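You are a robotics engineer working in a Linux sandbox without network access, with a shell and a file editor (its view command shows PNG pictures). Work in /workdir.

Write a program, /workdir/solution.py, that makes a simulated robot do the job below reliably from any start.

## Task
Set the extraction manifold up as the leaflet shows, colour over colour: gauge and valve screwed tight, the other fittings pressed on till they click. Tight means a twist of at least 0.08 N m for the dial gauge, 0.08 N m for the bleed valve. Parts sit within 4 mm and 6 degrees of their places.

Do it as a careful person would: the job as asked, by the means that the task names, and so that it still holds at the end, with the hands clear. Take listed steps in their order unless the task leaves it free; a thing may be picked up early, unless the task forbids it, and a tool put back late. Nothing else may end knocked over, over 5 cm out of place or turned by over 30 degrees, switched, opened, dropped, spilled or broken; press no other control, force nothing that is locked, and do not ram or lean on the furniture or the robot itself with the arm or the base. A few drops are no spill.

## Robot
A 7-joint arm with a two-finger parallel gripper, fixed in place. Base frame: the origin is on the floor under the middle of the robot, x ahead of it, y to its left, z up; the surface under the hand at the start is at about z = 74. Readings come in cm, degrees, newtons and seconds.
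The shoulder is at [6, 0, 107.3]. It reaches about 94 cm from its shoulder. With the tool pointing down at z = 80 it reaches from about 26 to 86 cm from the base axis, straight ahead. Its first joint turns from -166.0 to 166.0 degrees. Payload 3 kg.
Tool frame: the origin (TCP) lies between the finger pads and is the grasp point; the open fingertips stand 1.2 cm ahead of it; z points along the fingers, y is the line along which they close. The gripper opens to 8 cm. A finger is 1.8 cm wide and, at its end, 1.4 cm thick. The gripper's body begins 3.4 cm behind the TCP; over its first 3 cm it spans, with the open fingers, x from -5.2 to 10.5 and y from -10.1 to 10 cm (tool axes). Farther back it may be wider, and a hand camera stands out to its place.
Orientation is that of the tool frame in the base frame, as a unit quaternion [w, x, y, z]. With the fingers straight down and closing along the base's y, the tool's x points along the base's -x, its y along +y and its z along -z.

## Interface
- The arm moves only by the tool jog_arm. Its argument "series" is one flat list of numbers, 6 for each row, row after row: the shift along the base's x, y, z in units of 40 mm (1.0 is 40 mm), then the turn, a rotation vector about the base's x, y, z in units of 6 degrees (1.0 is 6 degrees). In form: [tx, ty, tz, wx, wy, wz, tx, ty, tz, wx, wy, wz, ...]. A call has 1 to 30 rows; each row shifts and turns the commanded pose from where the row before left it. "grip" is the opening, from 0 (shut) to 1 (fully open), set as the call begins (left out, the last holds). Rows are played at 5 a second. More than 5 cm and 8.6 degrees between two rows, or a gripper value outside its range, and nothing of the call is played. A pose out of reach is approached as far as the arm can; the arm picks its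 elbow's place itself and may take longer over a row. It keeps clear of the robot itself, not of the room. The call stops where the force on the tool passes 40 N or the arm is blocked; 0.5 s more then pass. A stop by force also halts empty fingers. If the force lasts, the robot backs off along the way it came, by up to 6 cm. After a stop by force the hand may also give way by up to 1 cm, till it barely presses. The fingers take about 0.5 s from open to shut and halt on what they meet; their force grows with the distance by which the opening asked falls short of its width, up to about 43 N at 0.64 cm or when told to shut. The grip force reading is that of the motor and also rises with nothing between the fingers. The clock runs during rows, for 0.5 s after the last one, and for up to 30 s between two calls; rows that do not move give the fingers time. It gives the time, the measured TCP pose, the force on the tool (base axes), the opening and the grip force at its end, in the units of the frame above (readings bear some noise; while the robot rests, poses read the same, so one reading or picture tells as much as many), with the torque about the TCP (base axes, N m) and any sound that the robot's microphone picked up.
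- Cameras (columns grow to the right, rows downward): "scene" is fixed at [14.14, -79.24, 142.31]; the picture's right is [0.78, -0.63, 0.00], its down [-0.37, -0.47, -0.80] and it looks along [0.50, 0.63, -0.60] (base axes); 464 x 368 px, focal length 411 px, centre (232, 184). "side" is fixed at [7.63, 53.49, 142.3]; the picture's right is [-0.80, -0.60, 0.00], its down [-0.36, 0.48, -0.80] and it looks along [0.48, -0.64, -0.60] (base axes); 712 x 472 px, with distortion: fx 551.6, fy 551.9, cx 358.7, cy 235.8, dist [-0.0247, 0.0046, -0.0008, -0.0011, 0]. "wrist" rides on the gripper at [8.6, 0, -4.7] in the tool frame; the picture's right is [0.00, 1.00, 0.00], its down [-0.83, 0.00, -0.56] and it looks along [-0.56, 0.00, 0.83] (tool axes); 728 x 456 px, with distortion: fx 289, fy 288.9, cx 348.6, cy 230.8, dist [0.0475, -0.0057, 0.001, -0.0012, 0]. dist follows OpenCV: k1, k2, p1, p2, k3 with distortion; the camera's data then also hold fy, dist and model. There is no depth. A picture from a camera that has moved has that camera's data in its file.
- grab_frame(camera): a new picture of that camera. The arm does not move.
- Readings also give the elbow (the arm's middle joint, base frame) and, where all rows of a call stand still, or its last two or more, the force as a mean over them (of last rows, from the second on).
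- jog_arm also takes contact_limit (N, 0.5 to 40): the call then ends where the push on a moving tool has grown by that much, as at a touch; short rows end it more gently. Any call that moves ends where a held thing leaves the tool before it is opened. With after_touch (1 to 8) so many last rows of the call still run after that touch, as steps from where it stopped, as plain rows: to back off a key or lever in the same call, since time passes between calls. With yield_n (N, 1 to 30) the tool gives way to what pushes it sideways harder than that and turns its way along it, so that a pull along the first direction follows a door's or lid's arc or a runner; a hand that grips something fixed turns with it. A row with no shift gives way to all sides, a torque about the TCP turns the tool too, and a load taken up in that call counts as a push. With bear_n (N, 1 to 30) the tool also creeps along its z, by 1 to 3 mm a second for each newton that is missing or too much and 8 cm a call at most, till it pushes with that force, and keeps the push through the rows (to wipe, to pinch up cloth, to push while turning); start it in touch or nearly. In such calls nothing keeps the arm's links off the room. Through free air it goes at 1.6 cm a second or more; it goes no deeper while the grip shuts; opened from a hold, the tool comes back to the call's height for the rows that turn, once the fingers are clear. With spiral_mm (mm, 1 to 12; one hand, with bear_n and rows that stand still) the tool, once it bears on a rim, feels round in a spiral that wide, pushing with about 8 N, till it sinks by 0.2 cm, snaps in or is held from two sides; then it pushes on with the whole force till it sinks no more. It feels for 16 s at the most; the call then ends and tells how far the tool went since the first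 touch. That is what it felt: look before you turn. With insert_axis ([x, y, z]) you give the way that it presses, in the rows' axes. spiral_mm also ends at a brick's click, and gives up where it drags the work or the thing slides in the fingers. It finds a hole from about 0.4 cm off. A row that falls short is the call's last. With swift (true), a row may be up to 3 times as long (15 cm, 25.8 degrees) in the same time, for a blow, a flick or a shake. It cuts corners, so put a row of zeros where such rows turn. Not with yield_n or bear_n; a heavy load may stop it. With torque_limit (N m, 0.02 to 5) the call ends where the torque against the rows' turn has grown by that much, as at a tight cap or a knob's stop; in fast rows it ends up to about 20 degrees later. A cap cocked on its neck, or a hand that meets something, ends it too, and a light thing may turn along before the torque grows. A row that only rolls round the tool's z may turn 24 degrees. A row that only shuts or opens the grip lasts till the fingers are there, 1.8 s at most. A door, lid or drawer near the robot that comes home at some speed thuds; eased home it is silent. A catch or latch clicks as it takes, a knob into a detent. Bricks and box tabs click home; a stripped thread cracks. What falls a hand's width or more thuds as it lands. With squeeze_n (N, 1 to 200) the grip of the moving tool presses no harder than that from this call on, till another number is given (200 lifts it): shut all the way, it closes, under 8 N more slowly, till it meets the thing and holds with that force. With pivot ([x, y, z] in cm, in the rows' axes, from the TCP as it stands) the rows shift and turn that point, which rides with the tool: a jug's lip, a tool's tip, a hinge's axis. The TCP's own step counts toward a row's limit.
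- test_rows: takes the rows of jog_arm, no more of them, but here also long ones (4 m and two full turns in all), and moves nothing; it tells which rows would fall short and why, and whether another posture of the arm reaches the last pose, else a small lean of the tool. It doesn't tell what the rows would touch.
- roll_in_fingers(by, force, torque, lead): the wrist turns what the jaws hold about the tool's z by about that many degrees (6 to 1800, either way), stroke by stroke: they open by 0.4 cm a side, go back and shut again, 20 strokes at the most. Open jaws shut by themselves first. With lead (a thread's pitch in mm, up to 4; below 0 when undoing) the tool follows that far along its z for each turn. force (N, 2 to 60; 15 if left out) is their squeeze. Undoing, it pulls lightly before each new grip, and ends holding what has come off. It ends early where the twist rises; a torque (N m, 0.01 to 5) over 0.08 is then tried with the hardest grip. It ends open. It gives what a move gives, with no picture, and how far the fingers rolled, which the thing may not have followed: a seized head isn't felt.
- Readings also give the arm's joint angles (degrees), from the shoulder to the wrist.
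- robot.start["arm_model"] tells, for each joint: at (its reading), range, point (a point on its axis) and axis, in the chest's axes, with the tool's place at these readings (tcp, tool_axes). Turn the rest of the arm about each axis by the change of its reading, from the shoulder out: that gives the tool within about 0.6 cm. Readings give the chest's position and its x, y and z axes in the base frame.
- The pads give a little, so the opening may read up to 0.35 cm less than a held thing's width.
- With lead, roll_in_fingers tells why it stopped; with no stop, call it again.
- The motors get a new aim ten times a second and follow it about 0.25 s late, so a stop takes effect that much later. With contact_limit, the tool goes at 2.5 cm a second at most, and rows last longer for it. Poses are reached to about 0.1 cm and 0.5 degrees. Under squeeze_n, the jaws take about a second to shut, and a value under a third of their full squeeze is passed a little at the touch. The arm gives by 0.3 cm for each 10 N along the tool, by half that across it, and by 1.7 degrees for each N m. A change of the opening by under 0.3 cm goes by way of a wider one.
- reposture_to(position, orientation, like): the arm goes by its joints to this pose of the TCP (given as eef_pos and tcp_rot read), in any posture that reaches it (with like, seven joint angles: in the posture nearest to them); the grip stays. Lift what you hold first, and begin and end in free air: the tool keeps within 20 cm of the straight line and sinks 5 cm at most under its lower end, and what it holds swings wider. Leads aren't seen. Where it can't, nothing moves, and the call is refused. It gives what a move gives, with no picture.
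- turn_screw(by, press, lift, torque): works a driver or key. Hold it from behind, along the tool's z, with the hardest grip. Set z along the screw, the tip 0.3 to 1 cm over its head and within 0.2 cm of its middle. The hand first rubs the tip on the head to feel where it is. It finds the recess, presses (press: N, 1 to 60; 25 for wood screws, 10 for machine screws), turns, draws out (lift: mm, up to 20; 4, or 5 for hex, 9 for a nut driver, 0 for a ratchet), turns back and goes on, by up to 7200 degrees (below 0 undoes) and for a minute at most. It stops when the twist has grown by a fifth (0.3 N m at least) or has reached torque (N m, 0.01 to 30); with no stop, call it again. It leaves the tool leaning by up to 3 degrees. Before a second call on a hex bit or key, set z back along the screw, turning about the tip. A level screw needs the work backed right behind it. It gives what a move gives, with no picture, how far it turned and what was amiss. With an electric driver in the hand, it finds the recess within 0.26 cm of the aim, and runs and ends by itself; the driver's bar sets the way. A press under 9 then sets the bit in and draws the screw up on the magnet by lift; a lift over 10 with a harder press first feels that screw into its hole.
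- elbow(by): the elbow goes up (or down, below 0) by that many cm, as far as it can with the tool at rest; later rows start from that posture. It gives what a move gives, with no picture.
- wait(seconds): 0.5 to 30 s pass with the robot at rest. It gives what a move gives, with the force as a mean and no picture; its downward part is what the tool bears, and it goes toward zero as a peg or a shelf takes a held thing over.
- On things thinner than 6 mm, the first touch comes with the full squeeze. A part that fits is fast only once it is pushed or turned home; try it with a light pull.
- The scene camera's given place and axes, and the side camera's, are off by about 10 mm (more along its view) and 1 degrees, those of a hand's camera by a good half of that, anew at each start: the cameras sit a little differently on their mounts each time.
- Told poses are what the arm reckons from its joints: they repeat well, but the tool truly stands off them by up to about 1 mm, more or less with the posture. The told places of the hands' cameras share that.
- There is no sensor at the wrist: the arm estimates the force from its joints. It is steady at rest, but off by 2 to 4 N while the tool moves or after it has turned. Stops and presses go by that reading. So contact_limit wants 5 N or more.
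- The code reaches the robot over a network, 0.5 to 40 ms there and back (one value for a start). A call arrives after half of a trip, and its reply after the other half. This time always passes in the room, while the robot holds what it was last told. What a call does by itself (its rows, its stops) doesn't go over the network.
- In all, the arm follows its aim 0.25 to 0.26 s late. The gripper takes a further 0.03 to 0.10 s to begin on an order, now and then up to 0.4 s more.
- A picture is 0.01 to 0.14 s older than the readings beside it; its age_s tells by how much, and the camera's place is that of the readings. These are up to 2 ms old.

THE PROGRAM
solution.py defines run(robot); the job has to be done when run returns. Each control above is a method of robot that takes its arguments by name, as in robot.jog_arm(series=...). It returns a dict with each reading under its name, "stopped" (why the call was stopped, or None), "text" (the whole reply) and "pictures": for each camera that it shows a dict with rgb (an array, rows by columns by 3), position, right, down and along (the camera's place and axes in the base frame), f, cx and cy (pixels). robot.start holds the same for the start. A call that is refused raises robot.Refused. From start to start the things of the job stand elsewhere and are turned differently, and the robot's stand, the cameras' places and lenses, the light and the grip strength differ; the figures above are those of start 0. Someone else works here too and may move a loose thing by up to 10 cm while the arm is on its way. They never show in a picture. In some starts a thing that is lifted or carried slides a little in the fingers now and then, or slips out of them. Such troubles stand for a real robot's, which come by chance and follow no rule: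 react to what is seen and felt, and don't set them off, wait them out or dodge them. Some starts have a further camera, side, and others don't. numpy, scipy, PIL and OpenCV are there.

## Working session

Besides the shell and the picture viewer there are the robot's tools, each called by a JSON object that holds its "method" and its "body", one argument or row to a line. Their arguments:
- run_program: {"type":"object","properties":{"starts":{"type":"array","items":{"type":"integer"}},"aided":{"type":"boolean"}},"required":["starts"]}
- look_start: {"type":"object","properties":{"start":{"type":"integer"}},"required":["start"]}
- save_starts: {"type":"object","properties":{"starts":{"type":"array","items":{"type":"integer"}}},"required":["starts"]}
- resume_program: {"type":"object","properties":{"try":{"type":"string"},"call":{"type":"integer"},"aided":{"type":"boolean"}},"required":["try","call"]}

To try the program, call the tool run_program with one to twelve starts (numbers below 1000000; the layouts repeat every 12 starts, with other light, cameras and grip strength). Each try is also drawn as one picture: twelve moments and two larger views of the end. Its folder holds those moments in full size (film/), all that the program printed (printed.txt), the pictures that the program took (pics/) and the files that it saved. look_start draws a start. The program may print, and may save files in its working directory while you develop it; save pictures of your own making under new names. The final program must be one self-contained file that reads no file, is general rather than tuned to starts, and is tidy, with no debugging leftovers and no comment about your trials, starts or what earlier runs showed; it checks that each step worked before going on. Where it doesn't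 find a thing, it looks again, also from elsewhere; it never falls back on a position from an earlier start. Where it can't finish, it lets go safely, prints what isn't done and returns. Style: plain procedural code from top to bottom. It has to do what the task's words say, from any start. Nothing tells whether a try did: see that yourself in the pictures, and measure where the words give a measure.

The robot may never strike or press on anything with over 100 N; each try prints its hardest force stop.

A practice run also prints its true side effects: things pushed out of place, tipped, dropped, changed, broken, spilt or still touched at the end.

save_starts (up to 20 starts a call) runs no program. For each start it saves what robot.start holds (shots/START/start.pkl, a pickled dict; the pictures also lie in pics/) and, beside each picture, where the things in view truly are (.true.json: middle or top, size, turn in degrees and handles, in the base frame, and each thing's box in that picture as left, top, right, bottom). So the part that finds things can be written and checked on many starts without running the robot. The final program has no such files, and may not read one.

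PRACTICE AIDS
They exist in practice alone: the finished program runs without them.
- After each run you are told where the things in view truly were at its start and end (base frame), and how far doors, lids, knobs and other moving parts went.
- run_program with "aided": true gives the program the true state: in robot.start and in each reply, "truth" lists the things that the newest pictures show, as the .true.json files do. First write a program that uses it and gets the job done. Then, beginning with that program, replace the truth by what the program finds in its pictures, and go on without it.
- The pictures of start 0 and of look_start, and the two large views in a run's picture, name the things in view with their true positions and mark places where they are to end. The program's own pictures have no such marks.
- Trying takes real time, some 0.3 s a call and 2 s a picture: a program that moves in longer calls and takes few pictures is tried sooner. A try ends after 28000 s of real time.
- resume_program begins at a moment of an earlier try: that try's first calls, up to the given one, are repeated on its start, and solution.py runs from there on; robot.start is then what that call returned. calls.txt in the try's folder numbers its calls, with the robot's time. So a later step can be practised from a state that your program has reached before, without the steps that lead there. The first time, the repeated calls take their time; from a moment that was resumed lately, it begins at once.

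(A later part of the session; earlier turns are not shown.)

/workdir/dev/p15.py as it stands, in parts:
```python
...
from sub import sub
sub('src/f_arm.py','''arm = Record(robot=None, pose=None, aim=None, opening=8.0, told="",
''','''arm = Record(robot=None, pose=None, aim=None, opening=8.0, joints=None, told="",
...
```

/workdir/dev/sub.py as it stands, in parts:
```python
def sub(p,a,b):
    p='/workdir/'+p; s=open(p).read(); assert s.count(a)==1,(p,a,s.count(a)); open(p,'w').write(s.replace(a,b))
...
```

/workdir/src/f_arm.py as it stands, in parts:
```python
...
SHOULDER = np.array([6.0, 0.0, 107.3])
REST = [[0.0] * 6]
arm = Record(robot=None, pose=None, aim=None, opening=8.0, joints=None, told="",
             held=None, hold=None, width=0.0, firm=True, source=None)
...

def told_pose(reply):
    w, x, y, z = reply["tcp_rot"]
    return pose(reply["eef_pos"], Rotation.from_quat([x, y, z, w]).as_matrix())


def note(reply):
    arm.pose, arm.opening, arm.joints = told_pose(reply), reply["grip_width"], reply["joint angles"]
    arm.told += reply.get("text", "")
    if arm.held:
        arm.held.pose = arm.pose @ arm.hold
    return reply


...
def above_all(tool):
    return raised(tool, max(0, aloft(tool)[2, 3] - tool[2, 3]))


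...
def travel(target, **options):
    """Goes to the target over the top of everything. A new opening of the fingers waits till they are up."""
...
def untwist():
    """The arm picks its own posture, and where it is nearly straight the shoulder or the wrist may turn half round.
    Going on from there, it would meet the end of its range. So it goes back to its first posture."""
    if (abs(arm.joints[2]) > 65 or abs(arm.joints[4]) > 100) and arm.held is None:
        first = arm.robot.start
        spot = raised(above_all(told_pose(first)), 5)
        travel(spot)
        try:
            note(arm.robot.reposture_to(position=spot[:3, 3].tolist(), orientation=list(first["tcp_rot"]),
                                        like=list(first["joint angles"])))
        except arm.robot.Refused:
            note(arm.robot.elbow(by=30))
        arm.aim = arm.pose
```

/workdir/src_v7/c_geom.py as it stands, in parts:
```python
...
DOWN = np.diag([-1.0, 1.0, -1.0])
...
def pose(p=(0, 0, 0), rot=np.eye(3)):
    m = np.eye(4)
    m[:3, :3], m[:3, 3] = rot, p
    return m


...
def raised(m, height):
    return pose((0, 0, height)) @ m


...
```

{"method": "run_program", "body": {
  "starts": [19,3000,3001,3002,3003,3004,3005,3006,3008,3009,3010,3011],
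  "aided": true
}}

```text
start 19: the program ran to its end; ended at 922 s after 478 calls; force stops 0; side effects: none; picture: runs/059_start19/film.png
truly, at the start (base frame, cm): manifold tank middle [55.8, -10.0, 79.7], turned -110.0 degrees; collection rack middle [69.5, 16.3, 78.9], turned -82.0 degrees; tank gasket middle [56.7, 14.4, 74.5], turned -92.0 degrees; manifold lid middle [71.9, -28.9, 77.0], turned -92.0 degrees; red banded tube middle [85.0, 15.0, 78.9], turned -97.0 degrees; yellow banded tube middle [86.1, 23.8, 78.9], turned -97.0 degrees; green banded tube middle [84.5, 10.7, 78.9], turned -97.0 degrees; blue banded tube middle [85.6, 19.4, 78.9], turned -97.0 degrees; dial gauge middle [54.5, -31.8, 77.1], turned -88.0 degrees; bleed valve middle [54.7, -39.6, 76.9], turned -88.0 degrees; hose nipple middle [54.9, -44.0, 77.4], turned -88.0 degrees; port stopper middle [49.6, -48.6, 76.5], turned -88.0 degrees; port stopper middle [55.0, -48.4, 76.5], turned -88.0 degrees; red stopcock middle [48.8, -35.4, 77.2], turned -88.0 degrees; yellow stopcock middle [49.0, -44.2, 77.2], turned -88.0 degrees; green stopcock middle [48.6, -31.0, 77.2], turned -88.0 degrees
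truly, at the end (base frame, cm): manifold tank middle [55.8, -10.0, 79.7], turned -110.0 degrees; collection rack middle [56.0, -9.9, 79.9], turned -110.0 degrees; tank gasket middle [55.9, -10.1, 85.3], turned -110.0 degrees; manifold lid middle [55.9, -10.1, 86.3], turned -110.0 degrees; red banded tube middle [55.7, -4.9, 79.7], turned -92.0 degrees; yellow banded tube middle [54.6, -7.8, 79.7], turned -110.0 degrees; green banded tube middle [53.6, -10.7, 79.7], turned -64.0 degrees; blue banded tube middle [52.5, -13.7, 79.7], turned -92.0 degrees; dial gauge middle [61.0, -4.3, 89.0], turned 167.0 degrees; bleed valve middle [57.4, -14.2, 88.8], turned 126.0 degrees; hose nipple middle [55.7, -18.9, 89.3], turned -110.0 degrees; port stopper middle [56.7, -1.9, 88.4], turned 160.0 degrees; port stopper middle [51.3, -16.9, 88.4], turned -110.0 degrees; red stopcock middle [55.3, -4.7, 89.1], turned -110.0 degrees; yellow stopcock middle [54.2, -7.8, 89.1], turned -110.0 degrees; green stopcock middle [53.1, -10.8, 89.1], turned -110.0 degrees

start 3000: the program ran to its end; ended at 860 s after 454 calls; force stops 0; side effects: none; picture: runs/059_start3000/film.png
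truly, at the start (base frame, cm): manifold tank middle [61.6, -10.1, 79.7], turned -110.0 degrees; collection rack middle [69.9, 18.8, 78.9], turned -88.0 degrees; tank gasket middle [56.4, 15.0, 74.5], turned -99.0 degrees; manifold lid middle [70.5, -36.2, 77.0], turned -108.0 degrees; red banded tube middle [85.6, 14.4, 78.9], turned -101.0 degrees; yellow banded tube middle [87.2, 23.1, 78.9], turned -101.0 degrees; green banded tube middle [84.8, 10.1, 78.9], turned -101.0 degrees; blue banded tube middle [86.4, 18.7, 78.9], turned -101.0 degrees; dial gauge middle [55.3, -33.6, 77.1], turned -113.0 degrees; bleed valve middle [52.3, -40.8, 76.9], turned -113.0 degrees; hose nipple middle [50.6, -44.8, 77.4], turned -113.0 degrees; port stopper middle [43.9, -46.8, 76.5], turned -113.0 degrees; port stopper middle [48.9, -48.9, 76.5], turned -113.0 degrees; red stopcock middle [48.6, -34.5, 77.2], turned -113.0 degrees; yellow stopcock middle [45.2, -42.6, 77.2], turned -113.0 degrees; green stopcock middle [50.3, -30.4, 77.2], turned -113.0 degrees
truly, at the end (base frame, cm): manifold tank middle [61.6, -10.1, 79.7], turned -110.0 degrees; collection rack middle [61.7, -9.9, 79.9], turned -110.0 degrees; tank gasket middle [61.7, -10.1, 85.3], turned -110.0 degrees; manifold lid middle [61.7, -10.2, 86.3], turned -110.0 degrees; red banded tube middle [61.4, -4.8, 79.7], turned -109.0 degrees; yellow banded tube middle [60.4, -7.8, 79.7], turned -110.0 degrees; green banded tube middle [59.4, -10.7, 79.7], turned -92.0 degrees; blue banded tube middle [58.3, -13.8, 79.7], turned -109.0 degrees; dial gauge middle [66.7, -4.3, 89.0], turned -103.0 degrees; bleed valve middle [63.2, -14.3, 88.8], turned -101.0 degrees; hose nipple middle [61.5, -19.0, 89.3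], turned -110.0 degrees; port stopper middle [62.5, -1.9, 88.4], turned 160.0 degrees; port stopper middle [57.1, -17.0, 88.4], turned -110.0 degrees; red stopcock middle [61.0, -4.8, 89.1], turned -109.0 degrees; yellow stopcock middle [59.9, -7.8, 89.1], turned -110.0 degrees; green stopcock middle [58.8, -10.8, 89.1], turned -110.0 degrees

start 3001: the program ran to its end; ended at 851 s after 454 calls; force stops 0; side effects: none; picture: runs/059_start3001/film.png
truly, at the start (base frame, cm): manifold tank middle [54.4, -11.4, 79.7], turned -95.0 degrees; collection rack middle [69.3, 13.5, 78.9], turned -90.0 degrees; tank gasket middle [47.6, 17.5, 74.5], turned -102.0 degrees; manifold lid middle [69.1, -39.1, 77.0], turned -96.0 degrees; red banded tube middle [85.1, 14.2, 78.9], turned -95.0 degrees; yellow banded tube middle [85.9, 23.0, 78.9], turned -95.0 degrees; green banded tube middle [84.7, 9.8, 78.9], turned -95.0 degrees; blue banded tube middle [85.5, 18.6, 78.9], turned -95.0 degrees; dial gauge middle [58.0, -30.1, 77.1], turned -101.0 degrees; bleed valve middle [56.5, -37.8, 76.9], turned -101.0 degrees; hose nipple middle [55.7, -42.1, 77.4], turned -101.0 degrees; port stopper middle [49.5, -45.4, 76.5], turned -101.0 degrees; port stopper middle [54.8, -46.4, 76.5], turned -101.0 degrees; red stopcock middle [51.6, -32.4, 77.2], turned -101.0 degrees; yellow stopcock middle [49.9, -41.0, 77.2], turned -101.0 degrees; green stopcock middle [52.4, -28.1, 77.2], turned -101.0 degrees
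truly, at the end (base frame, cm): manifold tank middle [54.4, -11.4, 79.7], turned -95.0 degrees; collection rack middle [54.5, -11.3, 79.9], turned -96.0 degrees; tank gasket middle [54.5, -11.4, 85.3], turned -95.0 degrees; manifold lid middle [54.5, -11.4, 86.3], turned -95.0 degrees; red banded tube middle [53.1, -6.4, 79.7], turned -95.0 degrees; yellow banded tube middle [52.7, -9.5, 79.7], turned -96.0 degrees; green banded tube middle [52.4, -12.6, 79.7], turned -96.0 degrees; blue banded tube middle [52.2, -15.9, 79.7], turned -95.0 degrees; dial gauge middle [58.0, -4.5, 89.0], turned -179.0 degrees; bleed valve middle [57.0, -15.1, 88.8], turned -85.0 degrees; hose nipple middle [56.5, -20.1, 89.3], turned -96.0 degrees; port stopper middle [53.3, -3.3, 88.4], turned 175.0 degrees; port stopper middle [51.7, -19.2, 88.4], turned -5.0 degrees; red stopcock middle [52.5, -6.4, 89.1], turned -95.0 degrees; yellow stopcock middle [52.2, -9.6, 89.1], turned -95.0 degrees; green stopcock middle [51.9, -12.8, 89.1], turned -96.0 degrees

start 3002: the program ran to its end; ended at 882 s after 454 calls; force stops 0; side effects: none; picture: runs/059_start3002/film.png
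truly, at the start (base frame, cm): manifold tank middle [59.5, -10.9, 79.7], turned -74.0 degrees; collection rack middle [69.2, 14.8, 78.9], turned -90.0 degrees; tank gasket middle [55.1, 19.0, 74.5], turned -102.0 degrees; manifold lid middle [70.8, -39.0, 77.0], turned -94.0 degrees; red banded tube middle [83.9, 11.1, 78.9], turned -84.0 degrees; yellow banded tube middle [83.0, 19.9, 78.9], turned -84.0 degrees; green banded tube middle [84.3, 6.7, 78.9], turned -84.0 degrees; blue banded tube middle [83.4, 15.5, 78.9], turned -84.0 degrees; dial gauge middle [49.2, -28.7, 77.1], turned -71.0 degrees; bleed valve middle [51.7, -36.1, 76.9], turned -71.0 degrees; hose nipple middle [53.1, -40.3, 77.4], turned -71.0 degrees; port stopper middle [49.4, -46.2, 76.5], turned -71.0 degrees; port stopper middle [54.5, -44.4, 76.5], turned -71.0 degrees; red stopcock middle [44.8, -33.8, 77.2], turned -71.0 degrees; yellow stopcock middle [47.6, -42.1, 77.2], turned -71.0 degrees; green stopcock middle [43.4, -29.6, 77.2], turned -71.0 degrees
truly, at the end (base frame, cm): manifold tank middle [59.5, -10.9, 79.7], turned -74.0 degrees; collection rack middle [59.6, -10.8, 79.9], turned -74.0 degrees; tank gasket middle [59.6, -10.9, 85.3], turned -74.0 degrees; manifold lid middle [59.6, -11.0, 86.3], turned -74.0 degrees; red banded tube middle [56.3, -6.8, 79.7], turned -75.0 degrees; yellow banded tube middle [57.3, -9.8, 79.7], turned -74.0 degrees; green banded tube middle [58.1, -12.8, 79.7], turned -31.0 degrees; blue banded tube middle [59.0, -16.0, 79.7], turned -78.0 degrees; dial gauge middle [60.3, -3.3, 89.0], turned -67.0 degrees; bleed valve middle [63.2, -13.5, 88.8], turned -65.0 degrees; hose nipple middle [64.6, -18.3, 89.3], turned -74.0 degrees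; port stopper middle [55.4, -3.9, 88.4], turned -164.0 degrees; port stopper middle [59.9, -19.2, 88.4], turned -74.0 degrees; red stopcock middle [55.9, -7.1, 89.1], turned -74.0 degrees; yellow stopcock middle [56.8, -10.1, 89.1], turned -74.0 degrees; green stopcock middle [57.7, -13.2, 89.1], turned -74.0 degrees

start 3003: the program ran to its end; ended at 885 s after 461 calls; force stops 0; side effects: none; picture: runs/059_start3003/film.png
truly, at the start (base frame, cm): manifold tank middle [59.6, -10.2, 79.7], turned -94.0 degrees; collection rack middle [68.4, 15.3, 78.9], turned -88.0 degrees; tank gasket middle [43.1, 10.3, 74.5], turned -94.0 degrees; manifold lid middle [67.9, -38.8, 77.0], turned -114.0 degrees; red banded tube middle [86.0, 16.8, 78.9], turned -71.0 degrees; yellow banded tube middle [83.1, 25.1, 78.9], turned -71.0 degrees; green banded tube middle [87.5, 12.7, 78.9], turned -71.0 degrees; blue banded tube middle [84.5, 21.0, 78.9], turned -71.0 degrees; dial gauge middle [52.6, -28.2, 77.1], turned -102.0 degrees; bleed valve middle [50.9, -35.8, 76.9], turned -102.0 degrees; hose nipple middle [50.0, -40.1, 77.4], turned -102.0 degrees; port stopper middle [43.8, -43.3, 76.5], turned -102.0 degrees; port stopper middle [49.0, -44.4, 76.5], turned -102.0 degrees; red stopcock middle [46.2, -30.3, 77.2], turned -102.0 degrees; yellow stopcock middle [44.3, -38.9, 77.2], turned -102.0 degrees; green stopcock middle [47.1, -26.0, 77.2], turned -102.0 degrees
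truly, at the end (base frame, cm): manifold tank middle [59.7, -10.2, 79.7], turned -94.0 degrees; collection rack middle [59.8, -10.1, 79.9], turned -94.0 degrees; tank gasket middle [59.6, -10.2, 85.3], turned -94.0 degrees; manifold lid middle [59.7, -10.2, 86.3], turned -94.0 degrees; red banded tube middle [58.1, -5.2, 79.7], turned -95.0 degrees; yellow banded tube middle [57.8, -8.3, 79.7], turned -94.0 degrees; green banded tube middle [57.6, -11.4, 79.7], turned -95.0 degrees; blue banded tube middle [57.4, -14.7, 79.7], turned -95.0 degrees; dial gauge middle [63.0, -3.2, 89.0], turned -174.0 degrees; bleed valve middle [62.2, -13.8, 88.8], turned -81.0 degrees; hose nipple middle [61.9, -18.7, 89.3], turned -94.0 degrees; port stopper middle [58.3, -2.0, 88.4], turned 176.0 degrees; port stopper middle [57.1, -18.0, 88.4], turned -4.0 degrees; red stopcock middle [57.6, -5.2, 89.1], turned -94.0 degrees; yellow stopcock middle [57.4, -8.4, 89.1], turned -94.0 degrees; green stopcock middle [57.1, -11.6, 89.1], turned -94.0 degrees

start 3004: the program ran to its end; ended at 862 s after 461 calls; force stops 0; side effects: none; picture: runs/059_start3004/film.png
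truly, at the start (base frame, cm): manifold tank middle [56.8, -9.4, 79.7], turned -70.0 degrees; collection rack middle [68.5, 17.8, 78.9], turned -93.0 degrees; tank gasket middle [52.9, 16.8, 74.5], turned -73.0 degrees; manifold lid middle [69.6, -37.5, 77.0], turned -117.0 degrees; red banded tube middle [86.1, 16.2, 78.9], turned -77.0 degrees; yellow banded tube middle [84.1, 24.8, 78.9], turned -77.0 degrees; green banded tube middle [87.1, 11.9, 78.9], turned -77.0 degrees; blue banded tube middle [85.1, 20.5, 78.9], turned -77.0 degrees; dial gauge middle [54.9, -29.9, 77.1], turned -103.0 degrees; bleed valve middle [53.1, -37.5, 76.9], turned -103.0 degrees; hose nipple middle [52.1, -41.8, 77.4], turned -103.0 degrees; port stopper middle [45.9, -44.8, 76.5], turned -103.0 degrees; port stopper middle [51.1, -46.1, 76.5], turned -103.0 degrees; red stopcock middle [48.5, -31.9, 77.2], turned -103.0 degrees; yellow stopcock middle [46.5, -40.4, 77.2], turned -103.0 degrees; green stopcock middle [49.5, -27.6, 77.2], turned -103.0 degrees
truly, at the end (base frame, cm): manifold tank middle [56.8, -9.4, 79.7], turned -70.0 degrees; collection rack middle [56.9, -9.3, 79.9], turned -70.0 degrees; tank gasket middle [56.9, -9.4, 85.3], turned -70.0 degrees; manifold lid middle [56.8, -9.4, 86.3], turned -70.0 degrees; red banded tube middle [53.4, -5.6, 79.7], turned -75.0 degrees; yellow banded tube middle [54.5, -8.6, 79.7], turned -70.0 degrees; green banded tube middle [55.5, -11.4, 79.7], turned -70.0 degrees; blue banded tube middle [56.6, -14.5, 79.7], turned -70.0 degrees; dial gauge middle [57.0, -1.6, 89.0], turned -154.0 degrees; bleed valve middle [60.6, -11.6, 88.8], turned -61.0 degrees; hose nipple middle [62.3, -16.3, 89.3], turned -72.0 degrees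; port stopper middle [52.3, -2.5, 88.4], turned -160.0 degrees; port stopper middle [57.6, -17.6, 88.4], turned -70.0 degrees; red stopcock middle [52.9, -5.7, 89.1], turned -70.0 degrees; yellow stopcock middle [54.0, -8.7, 89.1], turned -70.0 degrees; green stopcock middle [55.1, -11.7, 89.1], turned -70.0 degrees

start 3005: the program ran to its end; ended at 843 s after 454 calls; force stops 0; side effects: none; picture: runs/059_start3005/film.png
truly, at the start (base frame, cm): manifold tank middle [58.1, -11.5, 79.7], turned -109.0 degrees; collection rack middle [69.1, 16.0, 78.9], turned -100.0 degrees; tank gasket middle [44.4, 15.9, 74.5], turned -84.0 degrees; manifold lid middle [71.4, -38.7, 77.0], turned -92.0 degrees; red banded tube middle [86.0, 13.3, 78.9], turned -77.0 degrees; yellow banded tube middle [84.0, 21.8, 78.9], turned -77.0 degrees; green banded tube middle [87.0, 9.0, 78.9], turned -77.0 degrees; blue banded tube middle [85.0, 17.6, 78.9], turned -77.0 degrees; dial gauge middle [58.3, -31.2, 77.1], turned -111.0 degrees; bleed valve middle [55.5, -38.5, 76.9], turned -111.0 degrees; hose nipple middle [53.9, -42.6, 77.4], turned -111.0 degrees; port stopper middle [47.2, -44.7, 76.5], turned -111.0 degrees; port stopper middle [52.3, -46.7, 76.5], turned -111.0 degrees; red stopcock middle [51.7, -32.3, 77.2], turned -111.0 degrees; yellow stopcock middle [48.5, -40.5, 77.2], turned -111.0 degrees; green stopcock middle [53.3, -28.2, 77.2], turned -111.0 degrees
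truly, at the end (base frame, cm): manifold tank middle [58.2, -11.5, 79.7], turned -109.0 degrees; collection rack middle [58.3, -11.4, 79.9], turned -109.0 degrees; tank gasket middle [58.2, -11.5, 85.3], turned -109.0 degrees; manifold lid middle [58.2, -11.5, 86.3], turned -109.0 degrees; red banded tube middle [58.0, -6.3, 79.7], turned -107.0 degrees; yellow banded tube middle [56.8, -9.3, 79.7], turned -109.0 degrees; green banded tube middle [55.9, -12.2, 79.7], turned -151.0 degrees; blue banded tube middle [54.8, -15.3, 79.7], turned -111.0 degrees; dial gauge middle [63.2, -5.6, 89.0], turned 168.0 degrees; bleed valve middle [59.8, -15.7, 88.8], turned -101.0 degrees; hose nipple middle [58.1, -20.4, 89.3], turned -109.0 degrees; port stopper middle [59.0, -3.3, 88.4], turned 161.0 degrees; port stopper middle [53.7, -18.4, 88.4], turned -19.0 degrees; red stopcock middle [57.5, -6.2, 89.1], turned -109.0 degrees; yellow stopcock middle [56.5, -9.2, 89.1], turned -109.0 degrees; green stopcock middle [55.4, -12.2, 89.1], turned -109.0 degrees

start 3006: the program ran to its end; ended at 860 s after 449 calls; force stops 0; side effects: none; picture: runs/059_start3006/film.png
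truly, at the start (base frame, cm): manifold tank middle [56.7, -11.1, 79.7], turned -62.0 degrees; collection rack middle [67.9, 16.4, 78.9], turned -90.0 degrees; tank gasket middle [50.4, 18.9, 74.5], turned -90.0 degrees; manifold lid middle [74.3, -34.6, 77.0], turned -89.0 degrees; red banded tube middle [85.3, 16.8, 78.9], turned -80.0 degrees; yellow banded tube middle [83.7, 25.4, 78.9], turned -80.0 degrees; green banded tube middle [86.0, 12.4, 78.9], turned -80.0 degrees; blue banded tube middle [84.5, 21.1, 78.9], turned -80.0 degrees; dial gauge middle [59.4, -32.6, 77.1], turned -89.0 degrees; bleed valve middle [59.5, -40.4, 76.9], turned -89.0 degrees; hose nipple middle [59.6, -44.8, 77.4], turned -89.0 degrees; port stopper middle [54.3, -49.3, 76.5], turned -89.0 degrees; port stopper middle [59.7, -49.2, 76.5], turned -89.0 degrees; red stopcock middle [53.6, -36.1, 77.2], turned -89.0 degrees; yellow stopcock middle [53.8, -44.9, 77.2], turned -89.0 degrees; green stopcock middle [53.6, -31.7, 77.2], turned -89.0 degrees
truly, at the end (base frame, cm): manifold tank middle [56.7, -11.1, 79.7], turned -62.0 degrees; collection rack middle [56.7, -10.9, 79.9], turned -62.0 degrees; tank gasket middle [56.8, -11.1, 85.3], turned -62.0 degrees; manifold lid middle [56.8, -11.2, 86.3], turned -62.0 degrees; red banded tube middle [52.7, -7.7, 79.7], turned -76.0 degrees; yellow banded tube middle [54.3, -10.5, 79.7], turned -62.0 degrees; green banded tube middle [55.8, -13.3, 79.7], turned -20.0 degrees; blue banded tube middle [57.3, -16.1, 79.7], turned -49.0 degrees; dial gauge middle [55.8, -3.5, 89.0], turned -148.0 degrees; bleed valve middle [60.9, -12.8, 88.8], turned -55.0 degrees; hose nipple middle [63.3, -17.2, 89.3], turned -62.0 degrees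; port stopper middle [51.2, -5.1, 88.4], turned -152.0 degrees; port stopper middle [58.9, -19.2, 88.4], turned 29.0 degrees; red stopcock middle [52.4, -8.1, 89.1], turned -61.0 degrees; yellow stopcock middle [53.9, -10.9, 89.1], turned -61.0 degrees; green stopcock middle [55.4, -13.7, 89.1], turned -61.0 degrees

start 3008: the program ran to its end; ended at 871 s after 457 calls; force stops 0; side effects: none; picture: runs/059_start3008/film.png
truly, at the start (base frame, cm): manifold tank middle [61.6, -9.9, 79.7], turned -63.0 degrees; collection rack middle [68.3, 14.1, 78.9], turned -86.0 degrees; tank gasket middle [55.0, 18.2, 74.5], turned -85.0 degrees; manifold lid middle [64.9, -38.8, 77.0], turned -92.0 degrees; red banded tube middle [86.8, 12.7, 78.9], turned -78.0 degrees; yellow banded tube middle [84.9, 21.3, 78.9], turned -78.0 degrees; green banded tube middle [87.7, 8.4, 78.9], turned -78.0 degrees; blue banded tube middle [85.8, 17.0, 78.9], turned -78.0 degrees; dial gauge middle [49.4, -27.2, 77.1], turned -81.0 degrees; bleed valve middle [50.5, -34.9, 76.9], turned -81.0 degrees; hose nipple middle [51.2, -39.3, 77.4], turned -81.0 degrees; port stopper middle [46.5, -44.4, 76.5], turned -81.0 degrees; port stopper middle [51.8, -43.6, 76.5], turned -81.0 degrees; red stopcock middle [44.1, -31.4, 77.2], turned -81.0 degrees; yellow stopcock middle [45.4, -40.1, 77.2], turned -81.0 degrees; green stopcock middle [43.5, -27.1, 77.2], turned -81.0 degrees
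truly, at the end (base frame, cm): manifold tank middle [61.6, -9.9, 79.7], turned -63.0 degrees; collection rack middle [61.5, -9.9, 79.9], turned -63.0 degrees; tank gasket middle [61.7, -10.0, 85.3], turned -63.0 degrees; manifold lid middle [61.7, -10.0, 86.3], turned -63.0 degrees; red banded tube middle [57.6, -6.6, 79.7], turned -62.0 degrees; yellow banded tube middle [59.1, -9.5, 79.7], turned -63.0 degrees; green banded tube middle [60.4, -12.2, 79.7], turned -64.0 degrees; blue banded tube middle [61.9, -15.0, 79.7], turned -63.0 degrees; dial gauge middle [60.9, -2.3, 89.0], turned -55.0 degrees; bleed valve middle [65.8, -11.7, 88.8], turned -60.0 degrees; hose nipple middle [68.0, -16.2, 89.3], turned -63.0 degrees; port stopper middle [56.3, -3.8, 88.4], turned -153.0 degrees; port stopper middle [63.6, -18.0, 88.4], turned 28.0 degrees; red stopcock middle [57.3, -6.9, 89.1], turned -63.0 degrees; yellow stopcock middle [58.8, -9.7, 89.1], turned -63.0 degrees; green stopcock middle [60.3, -12.5, 89.1], turned -63.0 degrees

start 3009: the program ran to its end; ended at 866 s after 455 calls; force stops 0; side effects: none; picture: runs/059_start3009/film.png
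truly, at the start (base frame, cm): manifold tank middle [55.7, -9.8, 79.7], turned -94.0 degrees; collection rack middle [69.9, 9.8, 78.9], turned -90.0 degrees; tank gasket middle [55.3, 15.7, 74.5], turned -88.0 degrees; manifold lid middle [64.8, -39.4, 77.0], turned -86.0 degrees; red banded tube middle [84.1, 15.5, 78.9], turned -88.0 degrees; yellow banded tube middle [83.8, 24.3, 78.9], turned -88.0 degrees; green banded tube middle [84.3, 11.1, 78.9], turned -88.0 degrees; blue banded tube middle [84.0, 19.9, 78.9], turned -88.0 degrees; dial gauge middle [53.6, -27.7, 77.1], turned -108.0 degrees; bleed valve middle [51.1, -35.1, 76.9], turned -108.0 degrees; hose nipple middle [49.8, -39.3, 77.4], turned -108.0 degrees; port stopper middle [43.3, -41.8, 76.5], turned -108.0 degrees; port stopper middle [48.4, -43.5, 76.5], turned -108.0 degrees; red stopcock middle [47.0, -29.1, 77.2], turned -108.0 degrees; yellow stopcock middle [44.2, -37.5, 77.2], turned -108.0 degrees; green stopcock middle [48.4, -25.0, 77.2], turned -108.0 degrees
truly, at the end (base frame, cm): manifold tank middle [55.7, -9.8, 79.7], turned -94.0 degrees; collection rack middle [55.8, -9.7, 79.9], turned -94.0 degrees; tank gasket middle [55.7, -9.9, 85.3], turned -94.0 degrees; manifold lid middle [55.6, -9.8, 86.3], turned -94.0 degrees; red banded tube middle [54.2, -4.9, 79.7], turned -79.0 degrees; yellow banded tube middle [54.0, -7.9, 79.7], turned -94.0 degrees; green banded tube middle [53.7, -11.1, 79.7], turned -112.0 degrees; blue banded tube middle [53.5, -14.3, 79.7], turned -83.0 degrees; dial gauge middle [59.0, -2.8, 89.0], turned -180.0 degrees; bleed valve middle [58.2, -13.4, 88.8], turned -85.0 degrees; hose nipple middle [57.8, -18.4, 89.3], turned -94.0 degrees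; port stopper middle [54.3, -1.7, 88.4], turned -156.0 degrees; port stopper middle [53.0, -17.6, 88.4], turned -94.0 degrees; red stopcock middle [53.6, -4.8, 89.1], turned -95.0 degrees; yellow stopcock middle [53.3, -8.0, 89.1], turned -94.0 degrees; green stopcock middle [53.1, -11.2, 89.1], turned -95.0 degrees

start 3010: the program ran to its end; ended at 879 s after 457 calls; force stops 0; side effects: none; picture: runs/059_start3010/film.png
truly, at the start (base frame, cm): manifold tank middle [61.6, -9.6, 79.7], turned -100.0 degrees; collection rack middle [69.9, 13.5, 78.9], turned -91.0 degrees; tank gasket middle [53.8, 15.4, 74.5], turned -92.0 degrees; manifold lid middle [70.2, -35.1, 77.0], turned -85.0 degrees; red banded tube middle [85.3, 12.7, 78.9], turned -118.0 degrees; yellow banded tube middle [89.5, 20.5, 78.9], turned -118.0 degrees; green banded tube middle [83.2, 8.8, 78.9], turned -118.0 degrees; blue banded tube middle [87.4, 16.6, 78.9], turned -118.0 degrees; dial gauge middle [43.5, -16.0, 77.1], turned -67.0 degrees; bleed valve middle [46.5, -23.2, 76.9], turned -67.0 degrees; hose nipple middle [48.2, -27.2, 77.4], turned -67.0 degrees; port stopper middle [44.9, -33.4, 76.5], turned -67.0 degrees; port stopper middle [49.9, -31.3, 76.5], turned -67.0 degrees; red stopcock middle [39.5, -21.3, 77.2], turned -67.0 degrees; yellow stopcock middle [42.8, -29.5, 77.2], turned -67.0 degrees; green stopcock middle [37.8, -17.3, 77.2], turned -67.0 degrees
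truly, at the end (base frame, cm): manifold tank middle [61.6, -9.6, 79.7], turned -100.0 degrees; collection rack middle [61.7, -9.5, 79.9], turned -100.0 degrees; tank gasket middle [61.7, -9.6, 85.3], turned -100.0 degrees; manifold lid middle [61.7, -9.7, 86.3], turned -99.0 degrees; red banded tube middle [60.6, -4.5, 79.7], turned -100.0 degrees; yellow banded tube middle [60.0, -7.7, 79.7], turned -140.0 degrees; green banded tube middle [59.6, -10.7, 79.7], turned -99.0 degrees; blue banded tube middle [59.0, -13.8, 79.7], turned -117.0 degrees; dial gauge middle [65.6, -3.1, 89.0], turned -92.0 degrees; bleed valve middle [63.9, -13.5, 88.8], turned -89.0 degrees; hose nipple middle [63.0, -18.5, 89.3], turned -99.0 degrees; port stopper middle [61.0, -1.5, 88.4], turned 170.0 degrees; port stopper middle [58.4, -17.3, 88.4], turned -99.0 degrees; red stopcock middle [60.1, -4.6, 89.1], turned -100.0 degrees; yellow stopcock middle [59.5, -7.7, 89.1], turned -99.0 degrees; green stopcock middle [59.0, -10.9, 89.1], turned -99.0 degrees

start 3011: the program ran to its end; ended at 873 s after 457 calls; force stops 0; side effects: none; picture: runs/059_start3011/film.png
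truly, at the start (base frame, cm): manifold tank middle [62.4, -9.2, 79.7], turned -111.0 degrees; collection rack middle [71.7, 16.7, 78.9], turned -94.0 degrees; tank gasket middle [57.6, 15.9, 74.5], turned -86.0 degrees; manifold lid middle [62.3, -40.4, 77.0], turned -98.0 degrees; red banded tube middle [87.8, 15.3, 78.9], turned -80.0 degrees; yellow banded tube middle [86.3, 23.9, 78.9], turned -80.0 degrees; green banded tube middle [88.6, 10.9, 78.9], turned -80.0 degrees; blue banded tube middle [87.0, 19.6, 78.9], turned -80.0 degrees; dial gauge middle [48.0, -25.0, 77.1], turned -97.0 degrees; bleed valve middle [47.0, -32.7, 76.9], turned -97.0 degrees; hose nipple middle [46.5, -37.1, 77.4], turned -97.0 degrees; port stopper middle [40.7, -40.9, 76.5], turned -97.0 degrees; port stopper middle [46.0, -41.5, 76.5], turned -97.0 degrees; red stopcock middle [41.8, -27.7, 77.2], turned -97.0 degrees; yellow stopcock middle [40.7, -36.4, 77.2], turned -97.0 degrees; green stopcock middle [42.3, -23.3, 77.2], turned -97.0 degrees
truly, at the end (base frame, cm): manifold tank middle [62.4, -9.2, 79.7], turned -111.0 degrees; collection rack middle [62.6, -9.1, 79.9], turned -111.0 degrees; tank gasket middle [62.5, -9.2, 85.3], turned -111.0 degrees; manifold lid middle [62.5, -9.3, 86.3], turned -111.0 degrees; red banded tube middle [62.5, -4.0, 79.7], turned -111.0 degrees; yellow banded tube middle [61.4, -6.8, 79.7], turned -111.0 degrees; green banded tube middle [60.2, -9.8, 79.7], turned -111.0 degrees; blue banded tube middle [59.1, -12.8, 79.7], turned -111.0 degrees; dial gauge middle [67.7, -3.6, 89.0], turned 167.0 degrees; bleed valve middle [63.9, -13.5, 88.8], turned 152.0 degrees; hose nipple middle [62.1, -18.1, 89.3], turned -111.0 degrees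; port stopper middle [63.5, -1.1, 88.4], turned 159.0 degrees; port stopper middle [57.7, -16.0, 88.4], turned -21.0 degrees; red stopcock middle [62.0, -3.9, 89.1], turned -112.0 degrees; yellow stopcock middle [60.8, -6.9, 89.1], turned -111.0 degrees; green stopcock middle [59.7, -9.9, 89.1], turned -112.0 degrees
```

```bash
cd /workdir && for r in runs/059_*; do r=$(basename $r); echo "== $r: $(cat runs/$r/printed.txt | tr '\n' ' ' | cut -c1-300)"; python3 dev/ev.py $r 130 5 | grep -v "room -0\.[3-9]" ; done; cat dev/ends.py; python3 dev/ends.py $(cd runs; ls -d 059_*)
```

```text
== 059_start19: 
[96|156] * width 1.55 -> 1.49 <blue tube>
[97|156] * width 1.49 -> None <blue tube>
[99|160] * width 1.49 -> None <blue tube>
[99|160] * hold [ 0. 0. -0.3 -0. 0. 0. ] err [-0.03 0.06 0.08] yaw -16.8 tilt 0.1/0 <blue tube>
[103|165] sink 4.37 lateral [0.02 0.06] <blue tube>
== 059_start3000: 

== 059_start3001: 
[68|110] still_ther fit green tube 0.42 d [-0.03 -0.03 -0. -0.13 0.27 0. ] err [-0.06 -0.04 0.08] yaw -0.2 tilt 0.4/0 <green tube>
[305|625] still_ther fit yellow stopcock 0.41 d [ 0.04 -0.03 -0. 0.04 0.17 -0.09] err [ 0.06 -0.16 -0. ] yaw 0.0 tilt 0.1/0 <yellow stopcock>
== 059_start3002: 
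[87|138] still_ther fit blue tube 0.43 d [-0.03 -0.02 -0. 0.17 0.19 0. ] err [-0.08 -0.05 -0.09] yaw -0.1 tilt 0.3/0 <blue tube>
== 059_start3003: 
[47|88] * untwist [55.7, 31.1, -69.4] -> [7.4, -31.2, -51.2] <red tube>
[182|288] * untwist [63.3, 28.6, -78.7] -> [7.0, -30.8, -50.9] <gauge>
[204|411] * untwist [107.3, -40.6, -103.9] -> [6.9, -31.0, -50.6] <valve>
[226|524] still_ther fit nipple 0.26 d [ 0. -0. -0. 0. 0.01 0. ] err [ 0. -0.1 0.09] yaw -0.2 tilt 0.2/0 <nipple>
[275|601] * hold [0. 0. 0.2 0. 0. 0. ] err [ 0.01 -0.02 0.14] yaw -0.2 tilt 0.1/0 <right stopper>
== 059_start3004: 
[220|497] still_ther fit nipple 0.40 d [ 0.02 -0. -0. 0. 0.06 0. ] err [-0.06 -0.1 0.09] yaw -0.3 tilt 0.2/0 <nipple>
[366|712] sink 0.67 lateral [ 0.04 -0.01] <blue stopcock>
[433|816] sink 0.6 lateral [-0.05 -0. ] <green cartridge>
== 059_start3005: 
== 059_start3006: 
[54|93] * width 1.56 -> 1.5 <red tube>
[55|93] * width 1.5 -> None <red tube>
[57|96] * width 1.5 -> None <red tube>
[94|150] * width 1.56 -> 1.5 <blue tube>
[95|150] * width 1.5 -> None <blue tube>
== 059_start3008: 
[180|275] * untwist [54.1, 24.1, -67.8] -> [29.6, -21.7, 0.9] <gauge>
[222|501] still_ther fit nipple 0.36 d [ 0.01 -0. -0. 0. 0.02 0. ] err [-0.06 0.03 0.03] yaw -0.3 tilt 0.2/0 <nipple>
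== 059_start3009: 
[339|688] * hold [-0.1 0. -0. 0.9 -0.1 7.5] err [ 0. -0.12 0.02] yaw 8.0 tilt 0.9/0 <green stopcock>
[341|689] * hold [ 0. -0. 0. -0. 0. -7.1] err [-0.08 -0.12 0.01] yaw 0.6 tilt 0.2/1 <green stopcock>
== 059_start3010: 
[178|273] * untwist [55.0, 25.3, -69.2] -> [27.8, -23.2, 0.8] <gauge>
== 059_start3011: 
[26|50] stays fit rack 0.03 d [ 0.8 -0.51 0.01 0. 0. 0.03] err [ 6.06 1.11 -0.01] yaw -0.4 tilt 0.0/0 <rack>
[197|303] sink 0.33 lateral [-0.07 -0. ] <gauge>
[223|509] still_ther fit nipple 0.28 d [ 0.01 -0. -0. -0. 0.04 0. ] err [0.05 0.06 0.06] yaw 0.2 tilt 0.2/0 <nipple>
import sys; sys.path.insert(0,'dev')
from lib import *
ims=[];lab=[]
for run in sys.argv[1:]:
    im=cv2.imread(f'runs/{run}/film.png'); h=im.shape[0]
    fs=sorted(glob.glob(f'runs/{run}/pics/*_wrist.png'),key=lambda f:int(f.split('/')[-1].split('_')[0]))
    a=cv2.imread(sorted(glob.glob(f'runs/{run}/film/*.png'))[-1]); 
    H,W=a.shape[:2]; a=a[int(H*.22):int(H*.72),int(W*.22):int(W*.70)]
    ims.append(cv2.resize(a,(370,306),interpolation=cv2.INTER_CUBIC)); lab.append(run)
sheet(ims,'o.png',1480,lab)
```

View /workdir/o.png

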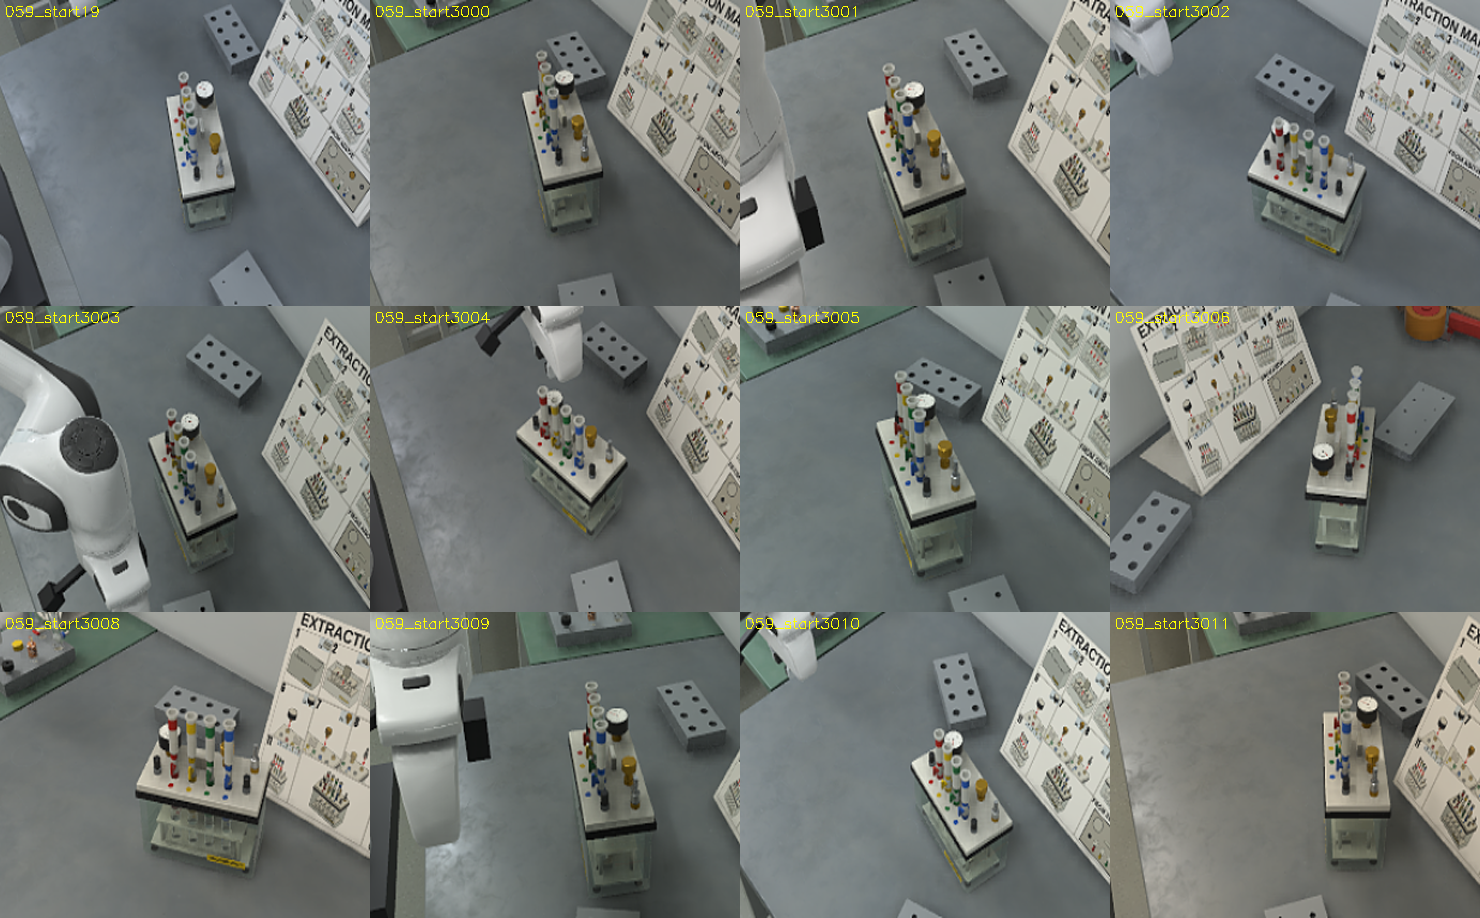

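```bash
cd /workdir && python3 dev/ev.py 059_start19 170 40; cat runs/059_*/printed.txt; grep -n "untwist" runs/059_start3003/log.txt; awk '$1>=40 && $1<=52 || $1>=176 && $1<=186 || $1>=200 && $1<=208' runs/059_start3003/joints.txt
```

```text
[96|156] * width 1.55 -> 1.49 <blue tube>
[97|156] * width 1.49 -> None <blue tube>
[99|160] * width 1.49 -> None <blue tube>
[99|160] * hold [ 0. 0. -0.3 -0. 0. 0. ] err [-0.03 0.06 0.08] yaw -16.8 tilt 0.1/0 <blue tube>
[103|165] sink 4.37 lateral [0.02 0.06] <blue tube>
[183|291] * untwist [73.6, 27.4, -88.6] -> [11.1, -37.8, 1.6] <gauge>
[201|322] sink 0.59 lateral [-0.07 0.02] <gauge>
[212|337] sink 0.76 lateral [-0.04 0. ] <gauge>
[407|808] * hold [-0.2 -0.2 0. -2.4 2. -0. ]  <red cartridge>
47:[47|88]  * untwist [55.7, 31.1, -69.4] -> [7.4, -31.2, -51.2]
124:[182|288]  * untwist [63.3, 28.6, -78.7] -> [7.0, -30.8, -50.9]
140:[204|411]  * untwist [107.3, -40.6, -103.9] -> [6.9, -31.0, -50.6]
41 jog_arm 61.02 -10.27 83.82 95 | 32.3 31.7 -41.8 123.4 35.4 37.2 -120.3 | 27.38 6.99 130.9 
42 jog_arm 60.81 -10.25 83.85 95 | 32.4 31.4 -41.9 123.9 35.5 36.8 -120.3 | 27.31 7.0 131.1 
43 jog_arm 60.94 -10.32 87.94 95 | 35.4 26.3 -46.1 124.3 29.5 40.5 -116.5 | 25.0 6.21 133.08 
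44 jog_arm 60.91 -10.21 93.81 5 | 55.7 31.1 -69.4 122.6 37.9 51.8 -31.8 | 23.01 11.22 132.88 
46 jog_arm 34.37 -34.19 109.28 45 | 78.0 28.2 -133.6 134.7 21.8 67.0 -67.9 | 13.89 8.48 137.8 
47 reposture_to 34.42 -34.2 109.23 45 | 7.4 -31.2 -51.2 134.3 -25.6 68.6 -29.3 | -4.99 -7.9 136.99 
48 jog_arm 85.98 17.02 89.31 8 | 22.5 63.7 -22.2 49.0 23.3 63.6 -15.5 | 36.49 9.2 114.5 
50 jog_arm 85.98 16.88 87.4 8 | 22.2 65.2 -21.7 49.0 23.4 62.1 -15.6 | 36.69 9.16 113.61 
52 jog_arm 86.0 16.89 86.35 8 | 22.1 66.1 -21.5 48.8 23.4 61.3 -15.6 | 36.81 9.2 113.09 
176 jog_arm 60.44 -10.06 88.69 95 | 39.9 26.4 -50.5 125.0 30.8 41.9 -117.3 | 24.5 7.11 133.32 
177 jog_arm 60.43 -10.05 88.71 95 | 39.8 26.3 -50.5 125.1 30.8 41.8 -117.3 | 24.4 7.1 133.31 
178 jog_arm 60.44 -10.12 92.86 95 | 43.3 20.9 -54.9 124.8 24.2 45.5 -113.1 | 22.08 5.9 135.1 
179 jog_arm 60.55 -10.04 98.74 6 | 63.3 28.6 -78.7 121.5 33.8 57.2 -29.9 | 20.7 11.11 134.29 
181 jog_arm 34.39 -34.18 109.22 45 | 77.9 28.1 -133.5 134.7 21.9 67.0 -68.1 | 13.89 8.41 137.91 
182 reposture_to 34.42 -34.16 109.22 45 | 7.0 -30.8 -50.9 134.2 -25.1 68.6 -29.9 | -4.89 -7.78 137.1 
183 jog_arm 52.47 -28.12 93.05 106 | 83.9 -25.1 -113.7 126.6 -31.9 47.1 -87.1 | 11.79 -17.09 134.5 
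185 jog_arm 52.49 -28.15 82.88 106 | 96.4 -36.3 -129.4 125.6 -46.5 38.9 -77.9 | 14.9 -22.1 129.7 
200 roll_in_fingers 62.84 -3.12 90.39 0 | 111.2 -43.5 -109.8 119.6 -51.1 55.3 33.1 | 21.81 -19.39 128.28 
201 jog_arm 62.84 -3.14 94.88 -1 | 107.3 -40.6 -103.9 118.9 -46.7 59.2 30.8 | 20.22 -18.7 130.01 
203 jog_arm 34.44 -34.21 109.31 45 | 31.8 -57.3 -63.5 131.2 -49.1 85.8 -10.5 | -10.99 -19.2 127.5 
204 reposture_to 34.49 -34.14 109.26 45 | 6.9 -31.0 -50.6 134.4 -25.6 68.4 -29.4 | -4.9 -7.8 137.1 
205 jog_arm 50.79 -35.82 94.76 23 | 14.2 22.6 -55.4 119.8 25.1 49.8 -43.5 | 23.6 -2.51 134.7 
207 jog_arm 50.78 -35.86 83.25 23 | 4.9 35.6 -43.3 119.9 39.0 39.5 -52.3 | 29.7 -3.7 129.51 
```

```bash
cd /workdir && python3 - <<'E'
exec(open('/workdir/dev/sub.py').read())
sub('src/f_arm.py','''    Going on from there, it would meet the end of its range. So it goes back to its first posture."""
    if (abs(arm.joints[2]) > 65 or abs(arm.joints[4]) > 100) and arm.held is None:
        first = arm.robot.start
        spot = raised(above_all(told_pose(first)), 5)
        travel(spot)
        try:
            note(arm.robot.reposture_to(position=spot[:3, 3].tolist(), orientation=list(first["tcp_rot"]),
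                                        like=list(first["joint angles"])))
''','''    Going on from there, it would meet the end of its range. So it goes back to a plain posture, elbow up."""
    if (abs(arm.joints[2]) > 65 or abs(arm.joints[4]) > 100) and arm.held is None:
        spot = raised(above_all(pose((42, 0, 105), DOWN)), 5)
        travel(spot)
        try:
            note(arm.robot.reposture_to(position=spot[:3, 3].tolist(), orientation=[0, 0, 1, 0], like=ELBOW_UP))
''')
sub('src/f_arm.py','''REST = [[0.0] * 6]
''','''ELBOW_UP = [0, -35, 0, 150, 0, 65, 0]
REST = [[0.0] * 6]
''')
sub('src/f_arm.py','''def told_pose(reply):
    w, x, y, z = reply["tcp_rot"]
    return pose(reply["eef_pos"], Rotation.from_quat([x, y, z, w]).as_matrix())


def note(reply):
    arm.pose, arm.opening, arm.joints = told_pose(reply), reply["grip_width"], reply["joint angles"]
''','''def note(reply):
    w, x, y, z = reply["tcp_rot"]
    arm.pose = pose(reply["eef_pos"], Rotation.from_quat([x, y, z, w]).as_matrix())
    arm.opening, arm.joints = reply["grip_width"], reply["joint angles"]
''')
E
grep -n told_pose src/*.py; sed -n 1,95p src/d_fit.py; sed -n 268,290p src/h_job.py
```

```text
# ---------------------------------------------------------------- fitting outlines to pictures

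def make_thing(name, solids, where=None, slack=None):
    """slack: how far the pose may differ from where it is expected (three shifts, three turns).
    base: the thing that it rests on or in, if it is not loose. near: the spot above which it left the fingers.
    astray: whether a part is neither where it was laid out nor fast in its place."""
    solids = np.array(solids, float)
    return Record(name=name, solids=solids, pose=where, slack=slack, base=None, near=None, astray=False,
                  lean=np.eye(4), big=solids[:, 5].max() > 5)


def slack_about(m, slack):
    """Slack that is given in another frame, as rows of motions of a thing whose pose in that frame is m."""
    motions = np.diag(np.array(slack, float))
    shifts = motions[:, :3] + np.cross(np.radians(motions[:, 3:]), m[:3, 3])
    return np.c_[shifts @ m[:3, :3], motions[:, 3:] @ m[:3, :3]]


def corners_of(thing):
    """The eight corners of the box round each solid, in the base frame."""
    return apply(thing.pose, [[(x + i * hx, y + j * hy, z) for i, j in CORNERS for z in (z0, z1)]
                              for _, x, y, z0, z1, hx, hy, _, _ in thing.solids])


def fingers_in(view):
    half = view.opening / 2
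    solids = []
    for side in (-1, 1):
        solids += [box(0, side * (half + 0.7), -1.2, 1.35, 2.1, 1.6, "vague", 0),
                   box(0, side * (half + 1.3), -2.4, -0.4, 2.3, 2.3, "vague", 0),
                   box(0, side * (half + 1.7), -4.5, -2.4, 2.5, 2.6, "vague", 0)]
    return make_thing("fingers", solids, tool_of(view))


def cast(things, eye, rays):
    """For each ray the distance, the paint and the upward facing of the first solid that it meets."""
    best = np.full(len(rays), np.inf)
    paint, top = np.zeros(len(rays), int), np.ones(len(rays), bool)
    for thing in things:
        s = thing.solids[thing.solids[:, 7] != PAINTS.index("glass")]
        o = apply(inverse(thing.pose), eye)
        d = rays @ thing.pose[:3, :3] + 1e-12
        dx, dy, dz = d[:, :1], d[:, 1:2], d[:, 2:]
        ox, oy = o[0] - s[:, 1], o[1] - s[:, 2]
        z0, z1 = (s[:, 3] - o[2]) / dz, (s[:, 4] - o[2]) / dz
        x0, x1, y0, y1 = (-s[:, 5] - ox) / dx, (s[:, 5] - ox) / dx, (-s[:, 6] - oy) / dy, (s[:, 6] - oy) / dy
        a, b = dx * dx + dy * dy, dx * ox + dy * oy
        square = b * b - a * (ox * ox + oy * oy - s[:, 5] ** 2)
        root = np.sqrt(np.maximum(square, 0))
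        is_rod = s[:, 0] == 1
        enter = np.where(is_rod, (-b - root) / a, np.maximum(np.minimum(x0, x1), np.minimum(y0, y1)))
        leave = np.where(is_rod, (-b + root) / a, np.minimum(np.maximum(x0, x1), np.maximum(y0, y1)))
        near = np.maximum(enter, np.minimum(z0, z1))
        near[(near >= np.minimum(leave, np.maximum(z0, z1))) | (near < 0)] = np.inf
        first = near.argmin(1)
        rows = np.arange(len(rays))
        closer = near[rows, first] < best
        best[closer] = near[rows, first][closer]
        paint[closer] = s[first, 7][closer]
        top[closer] = (near[rows, first] > enter[rows, first])[closer]
    return best, paint, top


def outline(solids, eye, spacing):
    """Points and directions along the edges of the solids, with each point's solid."""
    points, directions, owners = [], [], []

    def line(a, b, owner):
        n = int(np.clip(np.linalg.norm(b - a) / spacing, 0, 30))
        points.append(a + np.outer((np.arange(n) + 0.5) / max(n, 1), b - a))
        directions.append(np.tile((b - a) / np.linalg.norm(b - a), (n, 1)))
        owners.append(np.full(n, owner))

    for i, (is_rod, x, y, z0, z1, hx, hy, _, fit) in enumerate(solids):
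        if not fit:
            continue
        levels = (z0, z1) if z1 - z0 > 0.05 else (z1,)
        if is_rod:
            n = int(np.clip(2 * np.pi * hx / spacing, 12, 48))
            c, s = np.cos(np.arange(n) * 2 * np.pi / n), np.sin(np.arange(n) * 2 * np.pi / n)
            for z in levels:
                points.append(np.c_[x + hx * c, y + hx * s, np.full(n, z)])
                directions.append(np.c_[-s, c, np.zeros(n)])
                owners.append(np.full(n, i))
            away = np.hypot(eye[0] - x, eye[1] - y)
            angles = np.arctan2(eye[1] - y, eye[0] - x) + np.array([-1, 1]) * np.arccos(min(1, hx / (away + 1e-9)))
            uprights = np.c_[x + hx * np.cos(angles), y + hx * np.sin(angles)]
        else:
            uprights = np.array(CORNERS) * (hx, hy) + (x, y)
            for z in levels:
                for k in range(4):
                    line(np.r_[uprights[k - 1], z], np.r_[uprights[k], z], i)
        for corner in uprights:
            line(np.r_[corner, z0], np.r_[corner, z1], i)
    return np.vstack(points), np.vstack(directions), np.concatenate(owners)
    raise Trouble(f"the {part.name} does not stay in one place")


def pick(step, grasp):
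    part, target, clear = step.part, rest_of(step) @ grasp.pose, short_of(step, grasp, 3)
    step.misses.append(target)
    travel(short_of(step, grasp, HOVER - 1))
    touched = move(target, pace=0.35, contact_limit=10)
    if touched and arm.pose[2, 3] > target[2, 3] + 0.2 or not close(arm.pose, target, 0.35, 2):
        raise Trouble(f"the fingers did not get round the {part.name}")
    if arm.pose[2, 3] > target[2, 3] + 0.12:  # a finger rests on something, and would drop as it shuts
        move(raised(arm.pose, 0.03))
    lag = step_pose(difference(target, arm.pose) * (1, 0, 1, 0, 1, 0))
    set_fingers(0, step.squeeze)
    width = arm.opening
    if not (grasp.width - 0.25 if grasp.firm else 0.5) < width < grasp.width + 0.25:
        set_fingers(grasp.width + step.play[0])
        if not step.big and width < 0.5:
            find_stray(part)
        raise Trouble(f"the fingers closed to {width} cm, which is not the {part.name}")
    step.misses.pop()
    arm.held, arm.width, arm.hold, arm.source = part, width, inverse(grasp.pose @ lag), (part.base, part.pose)
    arm.firm, part.base, part.astray = grasp.firm, None, part.astray and slanted(grasp.pose)
```

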